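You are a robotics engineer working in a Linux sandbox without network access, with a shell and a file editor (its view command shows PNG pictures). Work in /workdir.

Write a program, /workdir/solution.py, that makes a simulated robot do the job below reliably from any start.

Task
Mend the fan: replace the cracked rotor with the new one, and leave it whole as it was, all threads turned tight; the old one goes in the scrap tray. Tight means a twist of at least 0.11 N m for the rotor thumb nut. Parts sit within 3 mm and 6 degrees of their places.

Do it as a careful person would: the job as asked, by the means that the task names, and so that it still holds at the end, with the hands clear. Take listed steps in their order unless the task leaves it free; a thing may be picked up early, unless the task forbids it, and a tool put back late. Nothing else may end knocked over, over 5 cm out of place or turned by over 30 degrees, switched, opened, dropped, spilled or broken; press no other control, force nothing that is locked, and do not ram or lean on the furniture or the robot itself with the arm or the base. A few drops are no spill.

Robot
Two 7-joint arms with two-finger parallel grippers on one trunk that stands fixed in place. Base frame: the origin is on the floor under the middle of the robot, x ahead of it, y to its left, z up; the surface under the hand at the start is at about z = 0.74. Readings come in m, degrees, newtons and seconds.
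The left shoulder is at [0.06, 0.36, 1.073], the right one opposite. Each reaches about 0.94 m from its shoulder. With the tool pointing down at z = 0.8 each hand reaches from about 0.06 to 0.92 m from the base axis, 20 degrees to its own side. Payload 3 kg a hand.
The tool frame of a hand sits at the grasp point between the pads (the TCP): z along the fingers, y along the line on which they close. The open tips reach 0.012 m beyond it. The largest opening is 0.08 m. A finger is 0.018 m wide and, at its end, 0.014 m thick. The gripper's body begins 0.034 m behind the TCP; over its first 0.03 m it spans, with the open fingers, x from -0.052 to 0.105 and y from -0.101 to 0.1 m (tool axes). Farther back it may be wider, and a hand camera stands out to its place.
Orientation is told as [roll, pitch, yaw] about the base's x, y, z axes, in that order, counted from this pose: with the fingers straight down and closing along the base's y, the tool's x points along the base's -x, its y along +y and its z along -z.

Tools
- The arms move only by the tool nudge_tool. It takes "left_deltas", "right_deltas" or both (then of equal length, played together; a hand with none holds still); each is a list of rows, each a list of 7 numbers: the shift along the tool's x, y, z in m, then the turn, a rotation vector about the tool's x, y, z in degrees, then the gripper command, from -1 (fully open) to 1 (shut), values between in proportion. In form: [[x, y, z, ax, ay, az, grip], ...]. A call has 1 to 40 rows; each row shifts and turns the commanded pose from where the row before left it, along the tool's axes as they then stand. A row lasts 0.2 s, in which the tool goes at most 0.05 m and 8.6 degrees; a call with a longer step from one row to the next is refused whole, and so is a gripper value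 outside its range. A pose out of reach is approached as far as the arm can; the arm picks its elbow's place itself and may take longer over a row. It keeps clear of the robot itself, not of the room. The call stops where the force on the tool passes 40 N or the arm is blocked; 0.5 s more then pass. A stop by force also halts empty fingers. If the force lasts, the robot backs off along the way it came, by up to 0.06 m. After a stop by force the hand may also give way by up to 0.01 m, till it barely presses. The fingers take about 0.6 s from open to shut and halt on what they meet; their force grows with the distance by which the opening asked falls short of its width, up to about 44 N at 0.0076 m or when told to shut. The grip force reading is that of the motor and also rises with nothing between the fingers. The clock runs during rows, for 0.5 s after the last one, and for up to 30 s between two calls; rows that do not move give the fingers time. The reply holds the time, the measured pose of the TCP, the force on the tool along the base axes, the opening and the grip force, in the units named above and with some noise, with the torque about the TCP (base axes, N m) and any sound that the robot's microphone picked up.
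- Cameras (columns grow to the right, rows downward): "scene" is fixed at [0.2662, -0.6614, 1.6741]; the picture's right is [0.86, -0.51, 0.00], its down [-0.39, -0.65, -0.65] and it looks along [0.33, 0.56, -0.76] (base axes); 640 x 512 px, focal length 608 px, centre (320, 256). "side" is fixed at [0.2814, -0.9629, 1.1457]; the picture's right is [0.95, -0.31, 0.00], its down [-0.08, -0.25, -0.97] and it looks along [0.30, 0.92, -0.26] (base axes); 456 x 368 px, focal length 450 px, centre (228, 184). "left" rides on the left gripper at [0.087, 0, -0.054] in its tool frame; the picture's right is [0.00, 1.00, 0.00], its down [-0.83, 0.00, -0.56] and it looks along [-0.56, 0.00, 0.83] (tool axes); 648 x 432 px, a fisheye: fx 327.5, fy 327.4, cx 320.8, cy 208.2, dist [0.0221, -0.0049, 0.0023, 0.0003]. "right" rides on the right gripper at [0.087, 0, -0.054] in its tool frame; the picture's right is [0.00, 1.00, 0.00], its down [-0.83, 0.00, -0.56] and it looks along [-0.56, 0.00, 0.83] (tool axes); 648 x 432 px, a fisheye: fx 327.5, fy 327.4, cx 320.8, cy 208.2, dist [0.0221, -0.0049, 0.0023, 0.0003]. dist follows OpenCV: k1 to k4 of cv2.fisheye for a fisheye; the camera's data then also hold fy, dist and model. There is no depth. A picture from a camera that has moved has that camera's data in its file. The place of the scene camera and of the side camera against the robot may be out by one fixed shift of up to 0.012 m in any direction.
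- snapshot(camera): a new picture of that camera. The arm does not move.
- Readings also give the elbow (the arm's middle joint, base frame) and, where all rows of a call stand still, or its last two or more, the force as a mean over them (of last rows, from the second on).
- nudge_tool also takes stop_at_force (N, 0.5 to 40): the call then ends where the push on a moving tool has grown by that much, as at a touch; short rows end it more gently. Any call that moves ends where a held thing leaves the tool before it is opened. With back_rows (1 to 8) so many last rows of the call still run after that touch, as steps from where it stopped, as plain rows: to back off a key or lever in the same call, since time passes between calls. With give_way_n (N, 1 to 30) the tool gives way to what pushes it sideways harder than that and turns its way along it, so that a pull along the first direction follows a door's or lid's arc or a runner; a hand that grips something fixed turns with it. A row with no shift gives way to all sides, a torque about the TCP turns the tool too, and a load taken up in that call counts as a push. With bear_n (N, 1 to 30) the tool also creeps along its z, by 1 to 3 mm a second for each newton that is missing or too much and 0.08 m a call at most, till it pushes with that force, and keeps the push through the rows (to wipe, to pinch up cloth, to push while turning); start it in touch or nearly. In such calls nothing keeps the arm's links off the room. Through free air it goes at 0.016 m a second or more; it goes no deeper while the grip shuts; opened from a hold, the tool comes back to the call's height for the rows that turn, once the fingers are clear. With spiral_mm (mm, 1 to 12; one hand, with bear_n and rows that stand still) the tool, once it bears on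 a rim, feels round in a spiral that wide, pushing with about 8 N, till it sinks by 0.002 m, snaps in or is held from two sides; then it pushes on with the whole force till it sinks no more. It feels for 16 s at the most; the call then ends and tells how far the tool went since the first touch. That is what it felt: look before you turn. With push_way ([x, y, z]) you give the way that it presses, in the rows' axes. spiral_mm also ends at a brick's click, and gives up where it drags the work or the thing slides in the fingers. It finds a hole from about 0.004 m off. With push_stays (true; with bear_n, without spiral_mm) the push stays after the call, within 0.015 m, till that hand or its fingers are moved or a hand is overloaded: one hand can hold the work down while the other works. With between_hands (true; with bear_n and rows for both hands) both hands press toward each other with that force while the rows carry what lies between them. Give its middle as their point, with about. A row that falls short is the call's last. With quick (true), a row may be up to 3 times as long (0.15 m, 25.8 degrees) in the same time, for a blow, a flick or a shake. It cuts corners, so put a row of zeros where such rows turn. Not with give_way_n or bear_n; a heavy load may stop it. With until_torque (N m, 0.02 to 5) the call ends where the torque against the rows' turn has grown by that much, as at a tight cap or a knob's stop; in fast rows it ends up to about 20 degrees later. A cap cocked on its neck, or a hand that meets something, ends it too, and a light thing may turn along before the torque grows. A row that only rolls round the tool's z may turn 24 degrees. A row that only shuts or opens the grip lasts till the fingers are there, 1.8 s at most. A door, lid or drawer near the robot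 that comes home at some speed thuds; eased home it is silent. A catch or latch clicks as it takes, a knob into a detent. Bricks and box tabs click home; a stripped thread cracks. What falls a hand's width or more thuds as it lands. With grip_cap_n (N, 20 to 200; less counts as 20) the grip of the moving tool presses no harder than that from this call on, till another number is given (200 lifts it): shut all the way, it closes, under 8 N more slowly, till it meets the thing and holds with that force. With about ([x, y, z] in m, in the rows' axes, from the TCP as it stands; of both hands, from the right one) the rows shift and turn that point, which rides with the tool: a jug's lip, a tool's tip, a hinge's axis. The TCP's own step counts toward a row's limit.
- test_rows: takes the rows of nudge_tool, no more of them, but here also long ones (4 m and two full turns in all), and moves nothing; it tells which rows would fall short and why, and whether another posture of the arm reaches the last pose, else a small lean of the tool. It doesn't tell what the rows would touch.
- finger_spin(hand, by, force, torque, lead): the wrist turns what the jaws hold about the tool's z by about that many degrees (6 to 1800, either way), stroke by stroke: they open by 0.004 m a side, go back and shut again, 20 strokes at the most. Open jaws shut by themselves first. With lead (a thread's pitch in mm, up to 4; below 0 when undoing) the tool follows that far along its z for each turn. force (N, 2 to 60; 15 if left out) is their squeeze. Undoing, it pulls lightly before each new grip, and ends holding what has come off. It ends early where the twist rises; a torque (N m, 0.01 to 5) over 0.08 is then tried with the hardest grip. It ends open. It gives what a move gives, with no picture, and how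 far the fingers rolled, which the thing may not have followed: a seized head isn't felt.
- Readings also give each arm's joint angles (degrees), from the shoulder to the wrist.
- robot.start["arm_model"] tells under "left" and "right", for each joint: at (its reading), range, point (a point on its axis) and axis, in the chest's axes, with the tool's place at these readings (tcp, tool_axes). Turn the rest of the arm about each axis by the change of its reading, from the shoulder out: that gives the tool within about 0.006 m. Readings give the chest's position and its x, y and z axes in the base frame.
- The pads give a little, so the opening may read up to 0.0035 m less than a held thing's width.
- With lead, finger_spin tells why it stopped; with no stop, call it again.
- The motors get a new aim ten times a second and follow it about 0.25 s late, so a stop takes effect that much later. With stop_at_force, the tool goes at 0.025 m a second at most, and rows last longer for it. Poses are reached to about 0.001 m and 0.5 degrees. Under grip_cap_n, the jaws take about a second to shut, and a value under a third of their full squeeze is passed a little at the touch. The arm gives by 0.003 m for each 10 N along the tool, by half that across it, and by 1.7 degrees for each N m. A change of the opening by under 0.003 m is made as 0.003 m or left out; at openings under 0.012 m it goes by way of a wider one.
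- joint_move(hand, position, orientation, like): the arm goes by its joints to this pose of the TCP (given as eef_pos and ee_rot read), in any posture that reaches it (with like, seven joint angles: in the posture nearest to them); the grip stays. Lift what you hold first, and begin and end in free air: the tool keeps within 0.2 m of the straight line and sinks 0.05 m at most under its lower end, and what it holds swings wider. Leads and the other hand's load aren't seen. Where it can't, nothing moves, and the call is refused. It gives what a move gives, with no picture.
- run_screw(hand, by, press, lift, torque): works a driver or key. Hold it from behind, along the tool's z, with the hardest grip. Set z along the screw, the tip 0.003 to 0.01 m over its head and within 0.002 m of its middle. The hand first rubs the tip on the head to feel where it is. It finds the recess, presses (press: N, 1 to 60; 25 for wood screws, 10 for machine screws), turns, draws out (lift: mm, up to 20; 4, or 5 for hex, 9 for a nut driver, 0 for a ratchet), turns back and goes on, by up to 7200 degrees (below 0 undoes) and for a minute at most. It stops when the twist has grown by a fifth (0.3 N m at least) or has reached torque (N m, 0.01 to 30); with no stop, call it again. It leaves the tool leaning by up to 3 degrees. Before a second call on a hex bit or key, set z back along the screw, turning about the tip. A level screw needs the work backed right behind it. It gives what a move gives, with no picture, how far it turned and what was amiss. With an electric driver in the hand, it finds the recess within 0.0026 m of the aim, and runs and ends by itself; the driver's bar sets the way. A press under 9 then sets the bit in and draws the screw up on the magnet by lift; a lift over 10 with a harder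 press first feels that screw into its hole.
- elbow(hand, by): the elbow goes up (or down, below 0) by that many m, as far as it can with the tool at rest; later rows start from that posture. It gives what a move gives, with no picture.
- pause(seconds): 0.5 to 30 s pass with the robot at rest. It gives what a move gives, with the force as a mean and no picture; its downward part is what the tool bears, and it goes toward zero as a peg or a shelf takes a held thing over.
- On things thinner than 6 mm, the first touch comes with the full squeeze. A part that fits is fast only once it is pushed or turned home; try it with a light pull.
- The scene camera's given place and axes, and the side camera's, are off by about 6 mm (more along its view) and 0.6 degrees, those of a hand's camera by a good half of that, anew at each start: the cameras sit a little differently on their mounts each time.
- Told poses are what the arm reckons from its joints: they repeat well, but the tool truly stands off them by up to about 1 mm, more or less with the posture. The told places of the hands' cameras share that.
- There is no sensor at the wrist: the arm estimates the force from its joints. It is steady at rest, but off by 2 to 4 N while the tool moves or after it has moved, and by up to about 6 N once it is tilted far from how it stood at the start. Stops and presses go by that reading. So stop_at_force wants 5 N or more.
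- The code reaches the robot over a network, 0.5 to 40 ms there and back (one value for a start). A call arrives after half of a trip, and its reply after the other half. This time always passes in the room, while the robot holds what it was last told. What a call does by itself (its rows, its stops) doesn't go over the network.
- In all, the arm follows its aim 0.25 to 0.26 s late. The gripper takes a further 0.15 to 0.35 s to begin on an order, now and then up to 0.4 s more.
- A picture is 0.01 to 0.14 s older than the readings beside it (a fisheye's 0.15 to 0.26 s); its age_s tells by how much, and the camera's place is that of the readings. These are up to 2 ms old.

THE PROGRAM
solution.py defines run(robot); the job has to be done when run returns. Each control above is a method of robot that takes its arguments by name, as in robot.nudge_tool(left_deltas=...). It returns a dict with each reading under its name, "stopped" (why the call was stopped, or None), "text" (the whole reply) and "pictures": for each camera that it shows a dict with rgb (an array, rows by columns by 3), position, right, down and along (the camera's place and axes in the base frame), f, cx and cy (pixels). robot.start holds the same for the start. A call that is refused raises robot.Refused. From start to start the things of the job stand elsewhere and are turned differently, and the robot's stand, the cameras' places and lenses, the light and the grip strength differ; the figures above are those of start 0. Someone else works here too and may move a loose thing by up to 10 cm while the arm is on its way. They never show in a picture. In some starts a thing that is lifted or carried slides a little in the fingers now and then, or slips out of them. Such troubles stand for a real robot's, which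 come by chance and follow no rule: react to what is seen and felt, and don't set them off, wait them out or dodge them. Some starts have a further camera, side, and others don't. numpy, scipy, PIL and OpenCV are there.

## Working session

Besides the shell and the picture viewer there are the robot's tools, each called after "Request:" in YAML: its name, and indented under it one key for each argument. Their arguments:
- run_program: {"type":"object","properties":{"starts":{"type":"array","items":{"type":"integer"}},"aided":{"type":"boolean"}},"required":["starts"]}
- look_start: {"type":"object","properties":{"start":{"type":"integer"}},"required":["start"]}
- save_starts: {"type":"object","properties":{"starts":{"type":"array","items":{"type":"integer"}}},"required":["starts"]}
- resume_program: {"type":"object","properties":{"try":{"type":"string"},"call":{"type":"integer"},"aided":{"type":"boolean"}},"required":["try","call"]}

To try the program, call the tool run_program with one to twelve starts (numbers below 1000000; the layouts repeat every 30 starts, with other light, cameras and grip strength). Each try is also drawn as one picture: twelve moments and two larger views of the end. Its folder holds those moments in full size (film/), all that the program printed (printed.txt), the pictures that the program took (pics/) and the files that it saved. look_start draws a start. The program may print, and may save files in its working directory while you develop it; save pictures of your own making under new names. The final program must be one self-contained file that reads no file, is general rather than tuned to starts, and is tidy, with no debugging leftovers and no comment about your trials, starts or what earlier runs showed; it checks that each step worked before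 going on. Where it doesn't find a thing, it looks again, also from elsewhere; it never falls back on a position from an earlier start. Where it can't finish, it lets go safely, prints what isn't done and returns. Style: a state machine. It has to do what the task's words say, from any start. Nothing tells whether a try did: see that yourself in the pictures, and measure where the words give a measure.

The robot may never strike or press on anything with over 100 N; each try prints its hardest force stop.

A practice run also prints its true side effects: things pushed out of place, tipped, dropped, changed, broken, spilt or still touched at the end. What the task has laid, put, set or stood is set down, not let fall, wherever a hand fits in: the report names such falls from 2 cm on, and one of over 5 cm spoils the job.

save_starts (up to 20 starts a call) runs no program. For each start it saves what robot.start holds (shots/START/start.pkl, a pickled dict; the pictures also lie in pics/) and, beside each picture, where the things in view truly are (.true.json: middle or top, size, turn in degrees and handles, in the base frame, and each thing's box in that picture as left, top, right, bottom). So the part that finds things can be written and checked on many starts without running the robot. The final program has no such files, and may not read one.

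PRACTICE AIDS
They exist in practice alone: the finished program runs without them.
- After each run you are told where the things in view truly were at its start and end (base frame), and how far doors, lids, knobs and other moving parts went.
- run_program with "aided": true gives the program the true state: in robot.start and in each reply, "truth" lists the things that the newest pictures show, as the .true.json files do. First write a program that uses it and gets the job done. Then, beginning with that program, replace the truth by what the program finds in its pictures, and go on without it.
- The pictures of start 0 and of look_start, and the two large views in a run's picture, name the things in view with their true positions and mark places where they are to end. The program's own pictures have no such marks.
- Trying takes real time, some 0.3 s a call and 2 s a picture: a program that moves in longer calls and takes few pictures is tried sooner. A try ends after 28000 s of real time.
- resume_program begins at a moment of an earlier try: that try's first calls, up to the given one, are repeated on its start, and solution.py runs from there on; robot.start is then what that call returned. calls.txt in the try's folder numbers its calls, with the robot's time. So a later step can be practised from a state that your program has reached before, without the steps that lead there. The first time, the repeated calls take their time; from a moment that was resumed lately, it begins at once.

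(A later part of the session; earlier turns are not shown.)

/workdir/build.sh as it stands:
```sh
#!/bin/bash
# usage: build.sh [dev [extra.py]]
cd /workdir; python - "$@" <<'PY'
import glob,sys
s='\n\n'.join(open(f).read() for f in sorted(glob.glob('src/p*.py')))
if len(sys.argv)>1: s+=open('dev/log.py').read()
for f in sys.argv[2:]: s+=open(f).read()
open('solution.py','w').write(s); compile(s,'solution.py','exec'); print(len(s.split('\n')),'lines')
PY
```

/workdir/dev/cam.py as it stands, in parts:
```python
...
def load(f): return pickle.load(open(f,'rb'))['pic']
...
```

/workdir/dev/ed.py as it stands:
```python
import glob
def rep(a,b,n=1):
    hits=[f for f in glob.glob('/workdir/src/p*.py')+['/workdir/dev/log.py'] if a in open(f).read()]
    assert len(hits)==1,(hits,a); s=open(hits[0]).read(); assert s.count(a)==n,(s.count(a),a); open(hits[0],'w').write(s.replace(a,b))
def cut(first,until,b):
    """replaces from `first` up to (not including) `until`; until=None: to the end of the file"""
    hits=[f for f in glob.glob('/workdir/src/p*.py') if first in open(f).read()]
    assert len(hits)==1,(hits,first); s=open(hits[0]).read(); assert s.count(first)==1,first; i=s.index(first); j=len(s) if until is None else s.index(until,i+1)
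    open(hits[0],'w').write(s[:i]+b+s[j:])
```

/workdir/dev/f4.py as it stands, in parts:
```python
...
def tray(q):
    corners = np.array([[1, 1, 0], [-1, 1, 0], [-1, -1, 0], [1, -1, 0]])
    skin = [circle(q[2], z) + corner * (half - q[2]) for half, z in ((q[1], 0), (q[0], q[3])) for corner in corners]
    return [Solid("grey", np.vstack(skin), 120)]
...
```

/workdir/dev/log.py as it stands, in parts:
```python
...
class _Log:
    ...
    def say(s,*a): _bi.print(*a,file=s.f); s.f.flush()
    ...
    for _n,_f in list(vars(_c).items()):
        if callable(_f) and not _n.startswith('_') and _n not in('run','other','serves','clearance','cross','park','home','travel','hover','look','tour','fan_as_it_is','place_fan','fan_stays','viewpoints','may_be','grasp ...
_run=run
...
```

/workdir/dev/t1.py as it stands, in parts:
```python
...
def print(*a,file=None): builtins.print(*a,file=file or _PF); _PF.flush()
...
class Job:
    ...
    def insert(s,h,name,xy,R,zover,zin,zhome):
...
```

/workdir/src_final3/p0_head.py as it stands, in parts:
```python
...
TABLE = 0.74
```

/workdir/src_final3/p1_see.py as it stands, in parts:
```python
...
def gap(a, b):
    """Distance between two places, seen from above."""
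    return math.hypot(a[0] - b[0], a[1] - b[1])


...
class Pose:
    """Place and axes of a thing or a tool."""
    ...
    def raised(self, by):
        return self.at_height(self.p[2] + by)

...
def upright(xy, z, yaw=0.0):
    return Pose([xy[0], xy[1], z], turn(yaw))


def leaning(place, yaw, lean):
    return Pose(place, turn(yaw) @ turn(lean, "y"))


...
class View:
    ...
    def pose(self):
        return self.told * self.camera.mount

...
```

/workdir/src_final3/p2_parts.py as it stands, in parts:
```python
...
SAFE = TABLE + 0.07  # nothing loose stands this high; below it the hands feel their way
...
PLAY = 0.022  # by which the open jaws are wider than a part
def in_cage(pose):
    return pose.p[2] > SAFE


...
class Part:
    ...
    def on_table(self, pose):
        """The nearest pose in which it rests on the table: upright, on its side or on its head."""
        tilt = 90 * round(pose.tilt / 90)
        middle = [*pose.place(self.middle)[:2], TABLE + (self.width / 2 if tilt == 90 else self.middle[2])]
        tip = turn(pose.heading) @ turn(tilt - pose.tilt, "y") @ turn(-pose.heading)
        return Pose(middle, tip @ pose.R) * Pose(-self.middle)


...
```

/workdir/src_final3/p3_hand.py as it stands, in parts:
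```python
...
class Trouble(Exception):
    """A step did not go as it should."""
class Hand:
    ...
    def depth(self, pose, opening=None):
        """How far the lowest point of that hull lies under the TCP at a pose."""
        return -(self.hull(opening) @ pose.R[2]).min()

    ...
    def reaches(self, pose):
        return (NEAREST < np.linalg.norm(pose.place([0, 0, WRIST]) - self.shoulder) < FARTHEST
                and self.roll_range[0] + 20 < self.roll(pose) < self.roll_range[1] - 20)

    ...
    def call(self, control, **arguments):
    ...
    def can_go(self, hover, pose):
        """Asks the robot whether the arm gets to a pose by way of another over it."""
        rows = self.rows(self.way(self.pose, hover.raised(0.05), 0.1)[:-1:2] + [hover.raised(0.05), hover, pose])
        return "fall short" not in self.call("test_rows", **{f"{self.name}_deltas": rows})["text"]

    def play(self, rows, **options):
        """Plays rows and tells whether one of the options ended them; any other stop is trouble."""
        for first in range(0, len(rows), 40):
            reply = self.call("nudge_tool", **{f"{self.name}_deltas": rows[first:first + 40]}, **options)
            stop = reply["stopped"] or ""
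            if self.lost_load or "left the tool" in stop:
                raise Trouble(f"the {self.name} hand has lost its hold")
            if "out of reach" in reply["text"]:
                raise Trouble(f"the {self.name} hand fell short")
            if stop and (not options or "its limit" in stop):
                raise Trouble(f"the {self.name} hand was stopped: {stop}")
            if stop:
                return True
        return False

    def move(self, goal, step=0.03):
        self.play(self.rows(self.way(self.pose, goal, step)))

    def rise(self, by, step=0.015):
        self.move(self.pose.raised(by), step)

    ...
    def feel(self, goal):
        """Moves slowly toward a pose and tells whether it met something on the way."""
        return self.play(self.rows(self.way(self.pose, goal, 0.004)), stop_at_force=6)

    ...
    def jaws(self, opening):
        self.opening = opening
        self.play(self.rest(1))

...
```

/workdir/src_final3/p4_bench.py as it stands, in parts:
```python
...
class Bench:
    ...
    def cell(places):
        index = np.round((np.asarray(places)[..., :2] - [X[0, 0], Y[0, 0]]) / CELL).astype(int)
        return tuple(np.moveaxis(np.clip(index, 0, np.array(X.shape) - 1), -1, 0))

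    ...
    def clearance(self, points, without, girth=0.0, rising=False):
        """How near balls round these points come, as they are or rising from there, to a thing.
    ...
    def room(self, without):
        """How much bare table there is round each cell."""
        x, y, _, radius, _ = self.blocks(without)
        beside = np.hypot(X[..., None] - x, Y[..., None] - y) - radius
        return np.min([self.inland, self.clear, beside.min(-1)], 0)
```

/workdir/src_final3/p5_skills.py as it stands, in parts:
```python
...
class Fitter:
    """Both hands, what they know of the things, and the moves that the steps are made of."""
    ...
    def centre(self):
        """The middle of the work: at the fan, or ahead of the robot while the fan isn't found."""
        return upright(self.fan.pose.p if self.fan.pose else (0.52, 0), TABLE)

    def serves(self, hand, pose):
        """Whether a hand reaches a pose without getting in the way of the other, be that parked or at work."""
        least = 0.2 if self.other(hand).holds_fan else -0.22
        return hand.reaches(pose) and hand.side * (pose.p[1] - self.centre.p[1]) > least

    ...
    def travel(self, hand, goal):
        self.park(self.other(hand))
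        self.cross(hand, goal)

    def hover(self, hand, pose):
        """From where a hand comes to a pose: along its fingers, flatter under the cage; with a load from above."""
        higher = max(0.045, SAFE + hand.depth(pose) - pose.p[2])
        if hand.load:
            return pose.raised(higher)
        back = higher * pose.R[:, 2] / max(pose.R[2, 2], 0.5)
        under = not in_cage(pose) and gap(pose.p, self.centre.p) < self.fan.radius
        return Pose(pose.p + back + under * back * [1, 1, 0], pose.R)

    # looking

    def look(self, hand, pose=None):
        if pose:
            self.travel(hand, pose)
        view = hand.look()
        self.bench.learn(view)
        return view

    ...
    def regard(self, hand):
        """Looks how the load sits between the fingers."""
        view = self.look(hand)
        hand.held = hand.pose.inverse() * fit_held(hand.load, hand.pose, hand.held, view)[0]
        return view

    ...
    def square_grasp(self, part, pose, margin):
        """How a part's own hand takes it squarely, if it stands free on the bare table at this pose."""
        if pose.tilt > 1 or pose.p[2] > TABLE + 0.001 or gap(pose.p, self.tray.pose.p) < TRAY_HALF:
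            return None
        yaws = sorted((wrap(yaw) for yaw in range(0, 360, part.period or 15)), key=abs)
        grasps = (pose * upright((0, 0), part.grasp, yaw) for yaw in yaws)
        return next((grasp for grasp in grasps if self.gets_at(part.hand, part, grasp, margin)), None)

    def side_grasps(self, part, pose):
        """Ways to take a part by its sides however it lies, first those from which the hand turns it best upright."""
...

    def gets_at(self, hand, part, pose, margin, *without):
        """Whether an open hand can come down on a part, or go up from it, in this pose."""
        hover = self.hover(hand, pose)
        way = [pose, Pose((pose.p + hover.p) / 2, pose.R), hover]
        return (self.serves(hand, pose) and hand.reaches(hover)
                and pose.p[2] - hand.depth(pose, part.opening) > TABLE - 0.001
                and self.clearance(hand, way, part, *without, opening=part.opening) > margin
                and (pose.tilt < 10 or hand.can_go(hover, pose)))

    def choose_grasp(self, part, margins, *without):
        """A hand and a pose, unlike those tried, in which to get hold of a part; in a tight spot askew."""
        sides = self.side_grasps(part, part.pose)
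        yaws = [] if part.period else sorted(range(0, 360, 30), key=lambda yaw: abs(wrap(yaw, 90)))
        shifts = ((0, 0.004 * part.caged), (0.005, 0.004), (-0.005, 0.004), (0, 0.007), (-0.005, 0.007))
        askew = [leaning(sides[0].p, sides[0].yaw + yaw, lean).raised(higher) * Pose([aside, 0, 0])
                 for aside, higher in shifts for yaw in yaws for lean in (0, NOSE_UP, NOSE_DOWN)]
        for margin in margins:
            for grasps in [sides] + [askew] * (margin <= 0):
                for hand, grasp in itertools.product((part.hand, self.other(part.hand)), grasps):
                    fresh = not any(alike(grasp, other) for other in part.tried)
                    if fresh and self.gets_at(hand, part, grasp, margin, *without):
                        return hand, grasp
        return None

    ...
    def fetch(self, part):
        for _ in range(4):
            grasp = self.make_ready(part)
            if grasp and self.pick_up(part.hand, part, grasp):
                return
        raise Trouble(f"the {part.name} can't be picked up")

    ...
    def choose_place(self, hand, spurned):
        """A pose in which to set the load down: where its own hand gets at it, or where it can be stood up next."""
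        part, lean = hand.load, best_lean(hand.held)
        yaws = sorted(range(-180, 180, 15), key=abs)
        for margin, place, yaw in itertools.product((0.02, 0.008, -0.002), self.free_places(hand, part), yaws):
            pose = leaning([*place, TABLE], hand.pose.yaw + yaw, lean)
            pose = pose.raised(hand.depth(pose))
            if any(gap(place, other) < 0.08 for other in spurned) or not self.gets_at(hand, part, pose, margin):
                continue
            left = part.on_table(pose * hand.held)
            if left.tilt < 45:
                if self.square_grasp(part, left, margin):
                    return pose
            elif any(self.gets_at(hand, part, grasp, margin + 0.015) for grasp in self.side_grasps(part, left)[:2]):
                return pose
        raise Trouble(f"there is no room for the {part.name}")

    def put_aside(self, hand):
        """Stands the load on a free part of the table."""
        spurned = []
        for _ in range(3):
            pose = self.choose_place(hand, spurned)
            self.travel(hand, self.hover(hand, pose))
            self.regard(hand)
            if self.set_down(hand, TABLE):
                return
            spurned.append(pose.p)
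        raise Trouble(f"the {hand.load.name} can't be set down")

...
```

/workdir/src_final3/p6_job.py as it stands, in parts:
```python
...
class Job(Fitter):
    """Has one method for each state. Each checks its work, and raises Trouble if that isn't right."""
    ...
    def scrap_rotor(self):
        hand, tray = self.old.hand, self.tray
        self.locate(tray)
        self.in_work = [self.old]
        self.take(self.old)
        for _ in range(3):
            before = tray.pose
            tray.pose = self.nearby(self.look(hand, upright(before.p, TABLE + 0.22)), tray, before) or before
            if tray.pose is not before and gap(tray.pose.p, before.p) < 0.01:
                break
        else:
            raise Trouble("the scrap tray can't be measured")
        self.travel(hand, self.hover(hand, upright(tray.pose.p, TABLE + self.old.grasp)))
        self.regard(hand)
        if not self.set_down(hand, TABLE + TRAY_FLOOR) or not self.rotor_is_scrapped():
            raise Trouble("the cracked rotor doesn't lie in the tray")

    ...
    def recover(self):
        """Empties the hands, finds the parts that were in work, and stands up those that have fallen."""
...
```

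```bash
cd /workdir && python - <<'PY'
import sys; sys.path.insert(0,'/workdir/dev')
from ed import *
rep('''        """Plays rows and tells whether one of the options ended them; any other stop is trouble."""
''','''        """Plays rows till they end or the hand meets what it feels for; any other stop is trouble."""
''')
rep('''            if stop and (not options or "its limit" in stop):
                raise Trouble(f"the {self.name} hand was stopped: {stop}")
            if stop:
                return True
        return False
''','''            if stop and options.keys() & {"stop_at_force", "spiral_mm"}:
                return
            if stop:
                raise Trouble(f"the {self.name} hand was stopped: {stop}")
''')
rep('''        """Moves slowly toward a pose and tells whether it met something on the way."""
        return self.play(''','''        """Moves slowly toward a pose till it is there or meets something."""
        self.play(''')
cut('''    def hover(self, hand, pose):''','''    # looking''','''    def above(self, hand, pose, opening=None):
        """From where a hand lowers its load to a pose."""
        return pose.raised(max(0.045, SAFE + hand.depth(pose, opening) - pose.p[2]))

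    def hover(self, hand, pose):
        """From where an open hand comes to a pose: along its fingers, and flatter under the cage."""
        back = (self.above(hand, pose, PLAY).p[2] - pose.p[2]) * pose.R[:, 2] / max(pose.R[2, 2], 0.5)
        under = not in_cage(pose) and gap(pose.p, self.centre.p) < self.fan.radius
        return Pose(pose.p + back + under * back * [1, 1, 0], pose.R)

''')
cut('''    def gets_at(self, hand, part, pose, margin, *without):''','''    def choose_grasp(''','''    def passes(self, hand, part, pose, over, margin, *without):
        """Whether an open hand can go between a pose at a part and another over that."""
        way = [pose, Pose((pose.p + over.p) / 2, pose.R), over]
        return (self.serves(hand, pose) and hand.reaches(over)
                and pose.p[2] - hand.depth(pose, part.opening) > TABLE - 0.001
                and self.clearance(hand, way, part, *without, opening=part.opening) > margin
                and (pose.tilt < 10 or hand.can_go(over, pose)))

    def gets_at(self, hand, part, pose, margin, *without):
        return self.passes(hand, part, pose, self.hover(hand, pose), margin, *without)

''')
rep('''            if any(gap(place, other) < 0.08 for other in spurned) or not self.gets_at(hand, part, pose, margin):
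                continue
            left = part.on_table(pose * hand.held)
            if left.tilt < 45:
                if self.square_grasp(part, left, margin):
                    return pose
            elif any(self.gets_at(hand, part, grasp, margin + 0.015) for grasp in self.side_grasps(part, left)[:2]):
                return pose
''','''            if (any(gap(place, other) < 0.08 for other in spurned)
                    or not self.passes(hand, part, pose, self.above(hand, pose), margin)):
                continue
            left = part.on_table(pose * hand.held)
            if left.tilt < 45:
                if self.square_grasp(part, left, margin):
                    return pose
            elif gap(place, part.pose.p) > 0.05:
                if any(self.gets_at(hand, part, grasp, margin + 0.015) for grasp in self.side_grasps(part, left)[:2]):
                    return pose
''')
rep('''            self.travel(hand, self.hover(hand, pose))
            self.regard(hand)
            if self.set_down''','''            self.travel(hand, self.above(hand, pose))
            self.regard(hand)
            if self.set_down''')
rep('''self.travel(hand, self.hover(hand, upright(tray.pose.p''','''self.travel(hand, self.above(hand, upright(tray.pose.p''')
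rep("""'gets_at','lift_clear'""","""'gets_at','passes','above','lift_clear'""")
PY
grep -n "\.feel(\|\.play(" src/*.py | cut -c1-150; grep -n "hover(" src/*.py | cut -c1-140
```

```text
src/p3_hand.py:156:        self.play(self.rows(self.way(self.pose, goal, step)))
src/p3_hand.py:173:        self.play(self.rows(self.way(self.pose, goal, 0.004)), stop_at_force=6)
src/p3_hand.py:177:        self.play(self.rows(self.way(self.pose, self.pose * upright((0, 0), 0, -80))) + self.rest(4), bear_n=8)
src/p3_hand.py:197:        self.play(self.rest(1))
src/p3_hand.py:201:        self.play(self.rest(1))
src/p3_hand.py:215:        self.play(self.rest(2))
src/p3_hand.py:228:        self.play(self.rest(2))
src/p5_skills.py:278:            hand.feel(part.pose * offset)
src/p5_skills.py:405:        hand.play(hand.rest(8), bear_n=24, push_way=(-hand.TOOL @ hand.pose.R[2]).tolist(), push_stays=True)
src/p5_skills.py:472:            hand.feel(hand.pose.at_height(level + hand.depth(hand.pose) - 0.005))
src/p5_skills.py:571:                hand.play(hand.rest(8), bear_n=8, spiral_mm=4)
src/p6_job.py:246:            hand.feel(hand.pose.at_height(TABLE))
src/p5_skills.py:97:    def hover(self, hand, pose):
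src/p5_skills.py:272:        hover = self.hover(hand, pose)
src/p5_skills.py:298:        hand.move(self.hover(hand, pose), 0.015)
src/p5_skills.py:305:        back = self.hover(hand, hand.pose)
src/p5_skills.py:344:        return self.passes(hand, part, pose, self.hover(hand, pose), margin, *without)
```

```bash
cd /workdir && cat > dev/tip.py <<'PY'

# ---- dev only: tips small parts over at random places, many times
import random as _random
def _tip(self,rng,part):
    hand=part.hand; room=self.bench.room([part])
    for _ in range(4000):
        xy=self.centre.p[:2]+[rng.uniform(-0.17,0.25),hand.side*rng.uniform(0.13,0.62)]
        pose=leaning([*xy,TABLE+0.125],rng.uniform(-180,180),rng.choice([70,70,-62]))
        if room[self.bench.cell(xy)]>0.015 and self.serves(hand,pose) and hand.reaches(pose.raised(0.1)) and self.clearance(hand,[pose])>0.02 and pose.p[2]-hand.depth(pose)>TABLE+0.012 and hand.can_go(pose.raised(0.1),pose): break
    else: return False
    self.travel(hand,pose.raised(0.12)); hand.move(pose.raised(TABLE+0.012+hand.depth(pose)-pose.p[2]))
    part.pose=hand.pose*hand.held; hand.load=None; hand.jaws(0.05); hand.call('pause',seconds=2.5)
    part.pose=upright(hand.pose.p,TABLE); hand.rise(0.14)
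    return True
def _run_tips(self):
    rng=_random.Random(repr(self.hands[0].posture)+repr(self.hands[1].pose.p)+_SALT)
    self.todo=self.todo[:4]; fin=self.finish; self.finish=lambda:None; _jobrun(self)
    if self.todo: return fin()
    out=[]
    for i in range(_CASES):
        part=rng.choice([*self.clips,self.nut,self.nut])
        try:
            self.fetch(part)
            if not _tip(self,rng,part): self.put_aside(part.hand); continue
        except Trouble as e:
            _bi.print('setup trouble',e); self.in_work=[part]
        self.in_work=[part]; _N[0]=0; _FIRST.clear(); t0=_LOG.t; errs=[]; _LOG.say('# CASE',i,part.name)
        for k in range(4):
            try: self.recover(); break
            except Trouble as e: errs.append(str(e)[-40:])
        else:
            _bi.print('FAIL',i,part.name,_FIRST[:1],errs,_N[0]); break
        out.append(f"{part.name[0]}{_FIRST[0] if _FIRST else ''}:{_N[0]}"+''.join(f' !{e}' for e in errs))
    _bi.print(' | '.join(out)); self.todo=[]; fin()
_jobrun=Job.run; Job.run=_run_tips; _N=[0]; _FIRST=[]
_pick=Fitter.pick_up
def _pick2(self,hand,part,pose):
    _N[0]+=1; _FIRST.append(f'({part.pose.p[0]-self.centre.p[0]:.2f},{part.pose.p[1]-self.centre.p[1]:.2f},t{part.pose.tilt:.0f})'); return _pick(self,hand,part,pose)
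Fitter.pick_up=_pick2
_SALT='t'; _CASES=6
PY
./build.sh dev dev/tip.py
```

```text
1861 lines
```

Request:
run_program:
  starts: [3,19,28,10,15,6,22,12]
  aided: true

```text
start 3: the program ran to its end; ended at 1229 s after 888 calls; force stops 0; side effects: none; picture: runs/048_start3/film.png
truly, at the start (base frame, m): new rotor middle [0.532, 0.313, 0.757], turned 136.0 degrees; fan guard middle [0.51, 0.05, 0.912], turned -90.0 degrees; rotor thumb nut middle [0.51, 0.05, 0.904], turned -90.0 degrees; guard clip middle [0.51, 0.168, 0.897], turned -90.0 degrees; guard clip middle [0.51, -0.068, 0.897], turned -90.0 degrees; cracked rotor middle [0.51, 0.043, 0.877], turned -90.0 degrees; tfan scrap top [0.414, -0.215, 0.744], turned -98.0 degrees; table fan middle [0.51, 0.05, 0.823], turned -90.0 degrees; scrap tray middle [0.414, -0.215, 0.751], turned -98.0 degrees
truly, at the end (base frame, m): new rotor middle [0.532, 0.313, 0.757], turned 136.0 degrees; fan guard middle [0.662, 0.542, 0.769], turned -89.0 degrees; rotor thumb nut middle [0.697, 0.251, 0.75], turned -62.0 degrees; guard clip middle [0.465, 0.601, 0.75], turned -96.0 degrees; guard clip middle [0.598, -0.412, 0.75], turned -47.0 degrees; cracked rotor middle [0.512, 0.044, 0.877], turned -90.0 degrees; tfan scrap top [0.414, -0.215, 0.744], turned -98.0 degrees; scrap tray middle [0.414, -0.215, 0.751], turned -98.0 degrees; leaflet middle [0.858, -0.296, 0.873], turned -89.0 degrees
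t(0.06,0.44,t90):2 | t(-0.10,0.28,t90):1 !the left hand fell short | l:0 | t(-0.01,0.40,t180):3 | l:0 | r:0
The fan is mended.
calls 888 pics 149 t 1229.0 cpu 135

start 19: the program ran to its end; ended at 2302 s after 11383 calls; force stops 1, the hardest at 40 N; side effects: none; picture: runs/048_start19/film.png
truly, at the start (base frame, m): new rotor middle [0.39, 0.264, 0.757], turned 90.0 degrees; fan guard middle [0.46, 0.0, 0.912], turned -90.0 degrees; rotor thumb nut middle [0.46, 0.0, 0.904], turned -90.0 degrees; guard clip middle [0.46, 0.118, 0.897], turned -90.0 degrees; guard clip middle [0.46, -0.118, 0.897], turned -90.0 degrees; cracked rotor middle [0.46, -0.006, 0.877], turned -90.0 degrees; tfan scrap top [0.442, -0.312, 0.744], turned -106.0 degrees; table fan middle [0.46, 0.0, 0.823], turned -90.0 degrees; leaflet middle [0.773, -0.267, 0.873], turned -81.0 degrees; scrap tray middle [0.442, -0.312, 0.751], turned -106.0 degrees
truly, at the end (base frame, m): new rotor middle [0.39, 0.264, 0.757], turned 90.0 degrees; fan guard middle [0.649, 0.438, 0.769], turned -90.0 degrees; rotor thumb nut middle [0.451, 0.511, 0.75], turned 122.0 degrees; guard clip middle [0.661, 0.188, 0.75], turned -171.0 degrees; guard clip middle [0.535, -0.532, 0.749], turned 71.0 degrees; cracked rotor middle [0.461, -0.007, 0.877], turned -90.0 degrees; tfan scrap top [0.444, -0.313, 0.744], turned -106.0 degrees; scrap tray middle [0.444, -0.313, 0.751], turned -106.0 degrees; leaflet middle [0.773, -0.267, 0.873], turned -81.0 degrees
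FAIL 3 right clip ['(-0.13,-0.25,t180)'] ['the right hand fell short', 'there is no room for the right clip', 'there is no room for the right clip', 'there is no room for the right clip'] 2
l(0.17,0.22,t90):2 | t(0.16,0.19,t90):2 | l(0.05,0.39,t90):2
Trouble trying to take the hands away: there is no room for the right clip.
The fan is mended.
calls 11383 pics 143 t 2302.4 cpu 963

start 28: the program ran to its end; ended at 1500 s after 7427 calls; force stops 0; side effects: none; picture: runs/048_start28/film.png
truly, at the start (base frame, m): new rotor middle [0.733, 0.352, 0.757], turned 145.0 degrees; fan guard middle [0.76, 0.0, 0.912], turned -90.0 degrees; rotor thumb nut middle [0.76, 0.0, 0.904], turned -90.0 degrees; guard clip middle [0.76, 0.118, 0.897], turned -90.0 degrees; guard clip middle [0.76, -0.118, 0.897], turned -90.0 degrees; cracked rotor middle [0.76, -0.006, 0.877], turned -90.0 degrees; tfan scrap top [0.734, -0.315, 0.744], turned -92.0 degrees; table fan middle [0.76, 0.0, 0.823], turned -90.0 degrees
truly, at the end (base frame, m): new rotor middle [0.733, 0.352, 0.757], turned 145.0 degrees; fan guard middle [0.659, 0.551, 0.769], turned -90.0 degrees; rotor thumb nut middle [0.566, 0.297, 0.754], turned -101.0 degrees; guard clip middle [0.622, 0.21, 0.75], turned -90.0 degrees; guard clip middle [0.622, -0.488, 0.749], turned 120.0 degrees; cracked rotor middle [0.761, -0.006, 0.877], turned -90.0 degrees; tfan scrap top [0.559, -0.601, 0.744], turned 30.0 degrees; scrap tray middle [0.559, -0.601, 0.751], turned 30.0 degrees
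setup trouble the right clip can't be picked up
FAIL 2 thumb nut ['(-0.12,0.26,t90)'] ['the left hand fell short', 'there is no room for the thumb nut', 'there is no room for the thumb nut', 'there is no room for the thumb nut'] 1
r(0.03,-0.43,t90):6 | r:0
Trouble trying to take the hands away: there is no room for the thumb nut.
The fan is mended.
calls 7427 pics 140 t 1500.5 cpu 499

start 10: the program ran to its end; ended at 1968 s after 11030 calls; force stops 2, the hardest at 53 N; side effects: none; picture: runs/048_start10/film.png
truly, at the start (base frame, m): new rotor middle [0.687, 0.239, 0.757], turned 107.0 degrees; fan guard middle [0.46, 0.05, 0.912], turned -90.0 degrees; rotor thumb nut middle [0.46, 0.05, 0.904], turned -90.0 degrees; guard clip middle [0.46, 0.168, 0.897], turned -90.0 degrees; guard clip middle [0.46, -0.068, 0.897], turned -90.0 degrees; cracked rotor middle [0.46, 0.044, 0.877], turned -90.0 degrees; tfan scrap top [0.483, -0.287, 0.744], turned -111.0 degrees; leaflet middle [0.779, -0.185, 0.873], turned -99.0 degrees; scrap tray middle [0.483, -0.287, 0.751], turned -111.0 degrees; table fan middle [0.46, 0.05, 0.823], turned -90.0 degrees
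truly, at the end (base frame, m): new rotor middle [0.678, 0.398, 0.757], turned 104.0 degrees; fan guard middle [0.472, 0.499, 0.769], turned -91.0 degrees; rotor thumb nut middle [0.551, 0.32, 0.75], turned -119.0 degrees; guard clip middle [0.665, 0.202, 0.75], turned -27.0 degrees; guard clip middle [0.346, -0.222, 0.749], turned -108.0 degrees; cracked rotor middle [0.461, 0.044, 0.877], turned -90.0 degrees; tfan scrap top [0.487, -0.288, 0.744], turned -111.0 degrees; scrap tray middle [0.487, -0.288, 0.751], turned -111.0 degrees
setup trouble the left hand was stopped: stopped in row 7 (left hand): the force on the tool passed its limit at 53 N (the readings are from after the stop); the commanded pose is now the measured one
FAIL 3 right clip ['(-0.09,-0.42,t90)'] ['the right hand fell short', 'there is no room for the right clip', 'there is no room for the right clip', 'there is no room for the right clip'] 2
r(-0.05,-0.62,t90):1 | t:0 | l(0.23,0.18,t0):3
Trouble trying to take the hands away: there is no room for the right clip.
The fan is mended.
calls 11030 pics 131 t 1967.7 cpu 949

start 15: the program ran to its end; ended at 1725 s after 22860 calls; force stops 0; side effects: tfan nut is still touched; picture: runs/048_start15/film.png
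truly, at the start (base frame, m): new rotor middle [0.585, 0.27, 0.757], turned 105.0 degrees; fan guard middle [0.51, -0.1, 0.912], turned -90.0 degrees; rotor thumb nut middle [0.51, -0.1, 0.904], turned -90.0 degrees; guard clip middle [0.51, 0.018, 0.897], turned -90.0 degrees; guard clip middle [0.51, -0.218, 0.897], turned -90.0 degrees; cracked rotor middle [0.51, -0.106, 0.877], turned -90.0 degrees; tfan scrap top [0.554, -0.357, 0.744], turned -83.0 degrees; scrap tray middle [0.554, -0.357, 0.751], turned -83.0 degrees; table fan middle [0.51, -0.1, 0.823], turned -90.0 degrees; leaflet middle [0.801, -0.337, 0.873], turned -95.0 degrees
truly, at the end (base frame, m): new rotor middle [0.585, 0.27, 0.757], turned 105.0 degrees; fan guard middle [0.641, 0.081, 0.769], turned -165.0 degrees; rotor thumb nut middle [0.409, 0.224, 0.809], turned 140.0 degrees; guard clip middle [0.498, 0.16, 0.75], turned 13.0 degrees; guard clip middle [0.59, -0.57, 0.75], turned -119.0 degrees; cracked rotor middle [0.511, -0.106, 0.877], turned -90.0 degrees; tfan scrap top [0.554, -0.357, 0.744], turned -83.0 degrees; table fan middle [0.511, -0.1, 0.823], turned -90.0 degrees; scrap tray middle [0.554, -0.357, 0.751], turned -83.0 degrees; leaflet middle [0.801, -0.337, 0.873], turned -95.0 degrees
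FAIL 2 thumb nut ['(0.06,0.51,t180)'] ['the left hand fell short', 'there is no room for the thumb nut', 'there is no room for the thumb nut', 'there is no room for the thumb nut'] 2
l:0 | t:0
Trouble trying to take the hands away: there is no room for the thumb nut.
Trouble trying to take the hands away: the left hand fell short.
The fan is mended.
calls 22860 pics 83 t 1724.6 cpu 797

start 6: the program ran to its end; ended at 1577 s after 1916 calls; force stops 0; side effects: none; picture: runs/048_start6/film.png
truly, at the start (base frame, m): new rotor middle [0.659, 0.387, 0.757], turned -171.0 degrees; fan guard middle [0.51, 0.1, 0.912], turned -90.0 degrees; rotor thumb nut middle [0.51, 0.1, 0.904], turned -90.0 degrees; guard clip middle [0.51, 0.218, 0.897], turned -90.0 degrees; guard clip middle [0.51, -0.018, 0.897], turned -90.0 degrees; cracked rotor middle [0.51, 0.094, 0.877], turned -90.0 degrees; tfan scrap top [0.461, -0.164, 0.744], turned -81.0 degrees; leaflet middle [0.814, -0.173, 0.873], turned -94.0 degrees; table fan middle [0.51, 0.1, 0.823], turned -90.0 degrees; scrap tray middle [0.461, -0.164, 0.751], turned -81.0 degrees
truly, at the end (base frame, m): new rotor middle [0.659, 0.387, 0.757], turned -174.0 degrees; fan guard middle [0.477, 0.59, 0.769], turned -90.0 degrees; rotor thumb nut middle [0.512, 0.35, 0.75], turned 64.0 degrees; guard clip middle [0.403, 0.42, 0.75], turned 4.0 degrees; guard clip middle [0.593, -0.363, 0.75], turned 120.0 degrees; cracked rotor middle [0.51, 0.094, 0.877], turned -90.0 degrees; tfan scrap top [0.461, -0.162, 0.744], turned -81.0 degrees; scrap tray middle [0.461, -0.162, 0.751], turned -81.0 degrees; leaflet middle [0.814, -0.173, 0.873], turned -94.0 degrees
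setup trouble the left hand was stopped: stopped in row 7 (left hand): the arm was blocked (forearm on something outside); the commanded pose is now the measured one
r:0 | t(0.26,0.25,t180):4 | l:0 | r(0.04,-0.41,t90):2 | t:0 | t(0.17,0.39,t180):2
The fan is mended.
calls 1916 pics 163 t 1576.8 cpu 324

start 22: the program ran to its end; ended at 528 s after 239 calls; force stops 0; side effects: none; picture: runs/048_start22/film.png
truly, at the start (base frame, m): new rotor middle [0.647, 0.33, 0.757], turned 132.0 degrees; fan guard middle [0.61, 0.05, 0.912], turned -90.0 degrees; rotor thumb nut middle [0.61, 0.05, 0.904], turned -90.0 degrees; guard clip middle [0.61, 0.168, 0.897], turned -90.0 degrees; guard clip middle [0.61, -0.068, 0.897], turned -90.0 degrees; cracked rotor middle [0.61, 0.043, 0.877], turned -90.0 degrees; tfan scrap top [0.546, -0.273, 0.744], turned -96.0 degrees; table fan middle [0.61, 0.05, 0.823], turned -90.0 degrees; scrap tray middle [0.546, -0.273, 0.751], turned -96.0 degrees
truly, at the end (base frame, m): new rotor middle [0.647, 0.33, 0.757], turned 132.0 degrees; fan guard middle [0.56, 0.56, 0.769], turned -90.0 degrees; rotor thumb nut middle [0.723, 0.236, 0.75], turned -15.0 degrees; guard clip middle [0.481, 0.288, 0.75], turned -89.0 degrees; guard clip middle [0.55, -0.489, 0.75], turned -89.0 degrees; cracked rotor middle [0.612, 0.044, 0.877], turned -90.0 degrees; tfan scrap top [0.546, -0.273, 0.744], turned -96.0 degrees; scrap tray middle [0.546, -0.273, 0.751], turned -96.0 degrees
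FAIL 0 thumb nut [] ['the left hand fell short', 'the left hand fell short', 'the left hand fell short', 'the left hand fell short'] 0

The fan is mended.
calls 239 pics 49 t 528.1 cpu 28

start 12: the program ran to its end; ended at 2564 s after 13841 calls; force stops 2, the hardest at 40 N; side effects: none; picture: runs/048_start12/film.png
truly, at the start (base frame, m): new rotor middle [0.549, 0.297, 0.757], turned 127.0 degrees; fan guard middle [0.51, 0.0, 0.912], turned -90.0 degrees; rotor thumb nut middle [0.51, 0.0, 0.904], turned -90.0 degrees; guard clip middle [0.51, 0.118, 0.897], turned -90.0 degrees; guard clip middle [0.51, -0.118, 0.897], turned -90.0 degrees; cracked rotor middle [0.51, -0.006, 0.877], turned -90.0 degrees; tfan scrap top [0.422, -0.33, 0.744], turned -53.0 degrees; leaflet middle [0.775, -0.33, 0.873], turned -87.0 degrees; scrap tray middle [0.422, -0.33, 0.751], turned -53.0 degrees; table fan middle [0.51, 0.0, 0.823], turned -90.0 degrees
truly, at the end (base frame, m): new rotor middle [0.558, 0.297, 0.757], turned 126.0 degrees; fan guard middle [0.669, 0.51, 0.769], turned -90.0 degrees; rotor thumb nut middle [0.447, 0.458, 0.754], turned -60.0 degrees; guard clip middle [0.698, 0.2, 0.75], turned 42.0 degrees; guard clip middle [0.582, -0.502, 0.75], turned 53.0 degrees; cracked rotor middle [0.51, -0.006, 0.877], turned -90.0 degrees; tfan scrap top [0.422, -0.33, 0.744], turned -53.0 degrees; scrap tray middle [0.422, -0.33, 0.751], turned -53.0 degrees; leaflet middle [0.775, -0.33, 0.873], turned -87.0 degrees
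setup trouble the left hand was stopped: stopped in row 6 (left hand): the force on the tool passed its limit at 40 N (the readings are from after the stop); the commanded pose is now the measured one
FAIL 5 thumb nut ['(-0.09,0.54,t90)'] ['the left hand fell short', 'there is no room for the thumb nut', 'there is no room for the thumb nut', 'there is no room for the thumb nut'] 2
l(0.12,0.17,t90):1 | t(-0.09,0.32,t90):2 | t:0 | r(-0.13,-0.20,t90):5 | t(-0.18,0.42,t90):2
Trouble trying to take the hands away: there is no room for the thumb nut.
The fan is mended.
calls 13841 pics 199 t 2564.1 cpu 1144
```

```bash
cd /workdir && cat > dev/short.py <<'PY'
import json,sys,re
for run in sys.argv[1:]:
    J={}
    for l in open(f'runs/{run}/log.jsonl'):
        if '"test_rows"' in l: continue
        r=json.loads(l); J[r['n']]=r
    L=open(f'runs/{run}/log.txt').read().split('\n'); k=0
    for i,l in enumerate(L):
        if l.startswith('!') and ('out of reach' in l or 'its limit' in l or 'blocked' in l) and int(l.split()[1]) in J and k<3:
            n=int(l.split()[1]); r=J[n]; h='left' if 'left_deltas' in r['args'] else 'right'; k+=1
            p=J[max(m for m in J if m<n and f'{h}_eef_pos' in J[m])]
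            ch=next((x for x in L[i::-1] if 'choose_' in x and '->' in x or 'CASE' in x),'')
            print(run[4:],n,r['tag'][5:][-45:],'|',re.sub(r'.*can: |\(1 is at the shoulder\)|\(the readings.*','',l)[:100])
            print('    from',p[h+'_eef_pos'],p[h+'_ee_rot'],[round(j) for j in p[h+'_joint angles']],'to',r[h+'_eef_pos'],r[h+'_ee_rot'],[round(j) for j in r[h+'_joint angles']],ch.lstrip('# ')[:80])
PY
python dev/short.py 048_start3 048_start19 048_start28 048_start10 048_start15 048_start22 048_start12; python - <<'PY'
import pickle; m=pickle.load(open('/workdir/shots/17/start.pkl','rb'))['arm_model']
for h in m: print(h,{k:v for k,v in m[h].items()})
PY
```

```text
start3 273 recover/make_ready/pick_up/grasp/straddle | row 1
    from [0.4984, -0.43, 1.0606] [-0.3, 0.0, -0.1] [-11, -17, 2, 139, 0, 58, -9] to [0.4985, -0.4299, 1.0606] [-0.3, 0.0, -0.1] [-11, -17, 2, 139, 0, 58, -9] choose_grasp thumb nut -> [left (0.4292 0.5514 0.7565 y64.3 t32.0)]   pic62
start3 287 recover/make_ready/put_aside | row 1
    from [0.4986, -0.4299, 1.0605] [-0.3, 0.1, -0.1] [-11, -17, 2, 139, 0, 58, -9] to [0.4985, -0.4299, 1.0606] [-0.3, 0.1, -0.1] [-11, -17, 2, 139, 0, 58, -9] choose_place -> (0.4400 0.5600 0.7575 y-117.4 t45.0)   pic65
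start3 370 recover/make_ready/put_aside | row 1
    from [0.4987, -0.4294, 1.0607] [-0.3, 0.0, -0.1] [-11, -17, 2, 139, 0, 58, -9] to [0.4985, -0.4301, 1.0606] [-0.3, 0.1, -0.1] [-11, -17, 2, 139, 0, 58, -9] choose_place -> (0.4400 0.5600 0.7562 y-119.6 t45.0)   pic84
start19 27 survey | row 1
    from [0.4312, -0.4818, 1.0598] [0.2, -0.3, 90.3] [18, -32, -34, 147, -19, 62, -93] to [0.4318, -0.481, 1.0599] [0.1, -0.2, 90.1] [-15, -27, -3, 148, -2, 60, -107] 
start19 48 survey/calibrate/see_fan | row 1
    from [0.4596, -0.4804, 1.0585] [0.1, -0.1, -0.1] [-63, -30, 43, 143, 23, 62, -35] to [0.4596, -0.4796, 1.0586] [-0.1, -0.1, 0.0] [-43, -24, 25, 143, 12, 59, -26] 
start19 232  | row 1
    from [0.461, -0.4796, 1.0607] [-0.1, 0.2, 0.3] [-28, -22, 11, 143, 5, 59, -21] to [0.4609, -0.4798, 1.0608] [-0.1, 0.2, 0.3] [-28, -22, 11, 143, 5, 59, -21] choose_place -> (0.5600 0.2600 0.7560 y59.3 t0.0)   pic45
start28 229  | row 1
    from [0.8491, -0.4795, 0.9852] [0.4, -62.3, -35.3] [43, 69, -60, 90, 72, 0, -6] to [0.8492, -0.4803, 0.9851] [-0.2, -62.0, -35.4] [35, 55, -60, 95, -40, -5, 90] choose_place -> (0.6600 0.2500 0.7560 y64.6 t0.0)   pic42
start28 302 recover/make_ready/pick_up/grasp/straddle | row 1
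    from [0.6036, -0.4965, 0.8246] [0.0, 44.9, 119.4] [-42, 29, 34, 129, -105, 47, -42] to [0.6031, -0.497, 0.8247] [0.1, 45.2, 119.5] [-34, 27, 25, 129, -103, 43, -41] choose_grasp right clip -> [right (0.6372 -0.5576 0.7555 y119.2 t45.0)]   pic66
start28 571 recover/make_ready/pick_up/grasp/straddle | row 1
    from [0.5008, -0.4794, 1.0593] [0.0, 0.0, 0.0] [-10, -15, -5, 137, -2, 58, -14] to [0.5006, -0.4792, 1.0595] [-0.1, 0.0, 0.0] [-10, -15, -5, 137, -2, 58, -14] choose_grasp thumb nut -> [left (0.6273 0.2655 0.7565 y163.2 t45.0)]   pic137
start10 20 survey | row 1
    from [0.4586, -0.4256, 1.0599] [0.2, 0.0, -0.3] [1, -25, -10, 146, -4, 59, -5] to [0.4586, -0.4257, 1.0599] [0.2, 0.0, -0.3] [1, -25, -10, 146, -4, 59, -5] 
start10 28 survey | row 1
    from [0.4294, -0.4264, 1.0603] [0.1, 0.2, 90.2] [21, -34, -29, 149, -18, 62, -85] to [0.4291, -0.4261, 1.0602] [0.0, 0.3, 89.9] [16, -33, -24, 150, -15, 62, -88] 
start10 242  | row 1
    from [0.4142, -0.5698, 1.0149] [0.2, -61.9, -83.1] [-108, -38, 106, 141, 128, -33, -48] to [0.4142, -0.57, 1.0152] [0.2, -61.9, -83.0] [-107, -38, 106, 141, 128, -33, -47] choose_place -> (0.5500 0.3200 0.7560 y74.5 t0.0)   pic45
start15 743 recover/make_ready/put_aside | row 1
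    from [0.4989, -0.5802, 1.0589] [0.0, 0.1, -0.2] [-17, -9, -9, 130, -2, 58, -25] to [0.4989, -0.5804, 1.0589] [0.0, 0.1, -0.2] [-17, -9, -9, 130, -2, 58, -25] choose_place -> (0.3700 0.1100 0.7561 y24.7 t45.0)   pic76
start15 806 recover/make_ready/put_aside | row 4 (row 4: joint 5, 6 at its end ; short by 0.027 m and 0.0 degrees)
    from [0.3264, 0.0986, 0.8254] [-0.2, -32.1, 24.8] [82, 28, -10, 139, 121, -32, -26] to [0.326, 0.099, 0.9153] [-0.2, -32.0, 24.8] [122, 27, -60, 133, 164, -33, -77] choose_place -> (0.6600 0.4600 0.7568 y-140.3 t45.0)   pic83
start15 807 recover/make_ready/put_aside | row 1
    from [0.4988, -0.5802, 1.0589] [0.0, 0.1, -0.2] [-17, -9, -9, 130, -2, 58, -25] to [0.4989, -0.5803, 1.0589] [0.0, 0.1, -0.2] [-17, -9, -9, 130, -2, 58, -25] choose_place -> (0.6600 0.4600 0.7568 y-140.3 t45.0)   pic83
start22 213 fetch/pick_up/grasp/straddle | row 1
    from [0.4985, -0.4295, 1.0593] [0.0, 0.0, 0.1] [-17, -17, 8, 139, 3, 58, -11] to [0.4985, -0.4291, 1.0594] [0.0, 0.0, 0.1] [-17, -17, 8, 139, 3, 58, -11] choose_place -> (0.5000 0.3700 0.7560 y100.1 t0.0)   pic42
start22 232 recover/make_ready/locate/examine | row 7 (row 7: the arm is stretched; short by 0.004 m and 6.0 degrees)
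    from [0.7222, 0.2209, 0.9781] [-0.5, 70.0, 75.6] [4, 43, -11, 81, 69, 97, 50] to [0.7213, 0.2316, 0.9558] [-0.3, 56.0, 42.6] [1, 74, -9, 24, 49, 124, 50] CASE 0 thumb nut
start22 234 recover/make_ready/locate/examine | row 1 (row 1: the arm is stretched; short by 0.004 m and 6.0 degrees)
    from [0.7213, 0.2312, 0.9563] [-0.4, 56.1, 42.6] [1, 73, -9, 24, 49, 124, 50] to [0.7213, 0.2312, 0.9563] [-0.4, 56.1, 42.6] [1, 73, -9, 24, 49, 124, 50] CASE 0 thumb nut
start12 237 recover/make_ready/pick_up/grasp/straddle | row 1
    from [0.4999, -0.4795, 1.0607] [0.0, 0.2, 0.0] [-15, -15, 0, 137, 0, 58, -15] to [0.4998, -0.4798, 1.0606] [0.0, 0.2, 0.0] [-15, -15, 0, 137, 0, 58, -15] choose_grasp left clip -> [left (0.6403 0.1776 0.7555 y-119.3 t32.0)]   pic52
start12 299 recover/make_ready/locate/examine | row 1
    from [0.4997, -0.4793, 1.0606] [0.0, 0.2, 0.0] [-15, -15, 0, 137, 0, 58, -15] to [0.5, -0.4794, 1.0605] [0.0, 0.2, 0.0] [-15, -15, 0, 137, 0, 58, -15] CASE 1 thumb nut
start12 349 recover/make_ready/pick_up/grasp/straddle | row 1
    from [0.5003, -0.4783, 1.0605] [0.0, 0.3, 0.1] [-15, -15, 0, 137, 0, 58, -15] to [0.4999, -0.4794, 1.0604] [0.0, 0.2, 0.0] [-15, -15, 0, 137, 0, 58, -15] choose_grasp thumb nut -> [left (0.4798 0.4500 0.7565 y-20.6 t32.0)]   pic78
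left {'at': [10.84, -5.81, 4.99, 122.02, 0.68, 63.72, 15.53], 'range': [[-164.0, 164.0], [-99.0, 99.0], [-164.0, 164.0], [6.0, 174.0], [-164.0, 164.0], [-33.0, 179.0], [-209.0, 119.0]], 'point': [[0.06, 0.36, 0.0], [0.06, 0.36, 0.0], [0.0286, 0.366, 0.3144], [0.1075, 0.3436, 0.3227], [0.4743, 0.2406, 0.227], [0.4743, 0.2406, 0.227], [0.5591, 0.2169, 0.1201]], 'axis': [[0.0, 0.0, -1.0], [0.1881, 0.9821, 0.0], [0.0994, -0.019, -0.9949], [0.2725, 0.9621, 0.0088], [-0.8641, 0.2407, 0.442], [0.2674, 0.9636, -0.0019], [-0.0004, 0.0021, 1.0]], 'slides': [False, False, False, False, False, False, False], 'tcp': [0.5592, 0.2166, 0.0201], 'tool_axes': [[-1.0, -0.0003, -0.0004], [-0.0003, 1.0, -0.0021], [0.0004, -0.0021, -1.0]]}
right {'at': [5.29, -1.84, 4.69, 114.92, 0.14, 66.91, 9.86], 'range': [[-164.0, 164.0], [-99.0, 99.0], [-164.0, 164.0], [6.0, 174.0], [-164.0, 164.0], [-33.0, 179.0], [-209.0, 119.0]], 'point': [[0.06, -0.36, 0.0], [0.06, -0.36, 0.0], [0.0499, -0.3609, 0.3158], [0.1311, -0.3466, 0.3185], [0.5109, -0.28, 0.2438], [0.5109, -0.28, 0.2438], [0.5976, -0.2649, 0.1368]], 'axis': [[0.0, 0.0, 1.0], [-0.0921, 0.9957, 0.0], [-0.032, -0.003, 0.9995], [-0.1733, 0.9849, -0.0026], [0.9062, 0.1584, -0.3921], [-0.1723, 0.985, -0.0004], [0.0002, -0.0003, -1.0]], 'slides': [False, False, False, False, False, False, False], 'tcp': [0.5976, -0.2649, 0.0368], 'tool_axes': [[-1.0, -0.0011, -0.0002], [-0.0011, 1.0, -0.0003], [0.0002, -0.0003, -1.0]]}
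```

```bash
cd /workdir && sed -i "s/('out of reach' in l or/('out of reach, approached' in l or/; s/and k<3:/and k<2 and J[int(l.split()[1])]['call']=='nudge_tool':/" dev/short.py && python dev/short.py 048_start3 048_start19 048_start28 048_start10 048_start12 | cut -c1-250; grep -m2 "^! 273\|^! 287" runs/048_start3/log.txt | cut -c1-250
```

```text
start3 373 recover/make_ready/put_aside/set_down/lower | row 4 (row 4: joint 6 at its end ; short by 0.005 m and 0.0 degrees)
    from [0.4398, 0.5602, 0.826] [0.2, 44.8, -119.1] [46, 44, -52, 163, 15, -33, -125] to [0.4391, 0.5598, 0.8157] [-0.5, 44.9, -119.6] [50, 50, -57, 162, 4, -33, -112] choose_place -> (0.4400 0.5600 0.7562 y-119.6 t45.0)   pic84
start19 407 recover/make_ready/put_aside/set_down/lower | ! 407 stopped in row 19 (left hand): the force on the tool passed its limit at 40 N 
    from [0.4504, 0.5099, 0.827] [-0.6, 45.2, -130.3] [4, 10, -21, 152, -133, 29, -16] to [0.4498, 0.5099, 0.7552] [-0.6, 45.2, -130.3] [2, 25, -16, 147, -140, 34, -2] choose_place -> (0.4500 0.5100 0.7573 y-129.9 t45.0)   pic91
start19 1089 recover/make_ready/put_aside | row 1 (row 1: joint 5, 6 at its end ; short by 0.009 m and 4.0 degrees)
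    from [0.5343, -0.5349, 1.0601] [0.1, -31.9, -21.5] [-98, 11, 88, 118, 150, -33, -151] to [0.531, -0.5323, 1.0597] [0.2, -30.6, -20.4] [-92, 7, 77, 116, 164, -33, -165] choose_place -> (0.6000 -0.5000 0.7569 y173.7 t45.0)   pic143
start28 585 recover/make_ready/put_aside | row 2 (row 2: joint 3, 5 at its end ; short by 0.005 m and 6.0 degrees)
    from [0.5603, 0.2855, 1.0602] [-0.5, 44.8, 162.9] [-137, 7, 137, 129, -148, -16, -47] to [0.5595, 0.2938, 1.0591] [0.6, 43.5, 169.8] [-160, 5, 163, 127, -164, -16, -22] choose_place -> (0.6000 0.3100 0.7564 y58.2 t32.0)   pic140
start28 588 recover/make_ready/put_aside | row 1 (row 1: joint 3, 5 at its end ; short by 0.005 m and 6.0 degrees)
    from [0.5596, 0.2942, 1.0591] [0.6, 43.5, 169.8] [-160, 5, 163, 127, -164, -16, -22] to [0.5596, 0.2951, 1.0582] [1.3, 43.4, 170.8] [-160, 5, 163, 127, -163, -16, -23] choose_place -> (0.6000 0.3100 0.7564 y58.2 t32.0)   pic140
start10 326  | ! 326 stopped in row 7 (left hand): the force on the tool passed its limit at 53 N 
    from [0.397, 0.6013, 0.9844] [-1.0, 69.9, -24.5] [5, 18, -23, 120, -35, 101, -31] to [0.3993, 0.6033, 0.8029] [1.3, 65.2, -22.2] [2, 39, -21, 119, -28, 79, -24] choose_place -> (0.4700 -0.5200 0.7570 y48.4 t45.0)   pic58
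start10 868 recover/make_ready/put_aside/set_down/lower | ! 868 stopped in row 19 (right hand): the force on the tool passed its limit at 40 N 
    from [0.319, -0.14, 0.824] [-0.1, 19.8, -28.6] [14, 3, 23, 159, 34, 31, 34] to [0.3187, -0.1402, 0.755] [-0.1, 19.8, -28.6] [14, 19, 23, 156, 36, 18, 29] choose_place -> (0.3200 -0.1400 0.7549 y-28.9 t19.7)   pic124
start12 406  | ! 406 stopped in row 6 (left hand): the force on the tool passed its limit at 40 N 
    from [0.4389, 0.2907, 0.9847] [-0.2, -62.1, -177.4] [-19, 20, 27, 112, 3, 110, -167] to [0.4398, 0.2919, 0.8378] [0.1, -62.0, -177.6] [-16, 36, 22, 113, -2, 94, -166] choose_place -> (0.4700 0.5100 0.7584 y-127.5 t45.0)   pic81
start12 784 recover/make_ready/put_aside/set_down/lower | ! 784 stopped in row 20 (left hand): the force on the tool passed its limit at 40 N 
    from [0.4704, 0.5095, 0.8266] [0.0, 45.2, -126.3] [3, 12, -19, 149, -126, 29, -19] to [0.4704, 0.5097, 0.7551] [0.0, 45.2, -126.4] [4, 26, -16, 144, -134, 32, -4] choose_place -> (0.4700 0.5100 0.7559 y-126.8 t45.0)   pic166
! 273 left hand out of reach, approached as far as the arm can: row 1
! 287 left hand out of reach, approached as far as the arm can: row 1
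```

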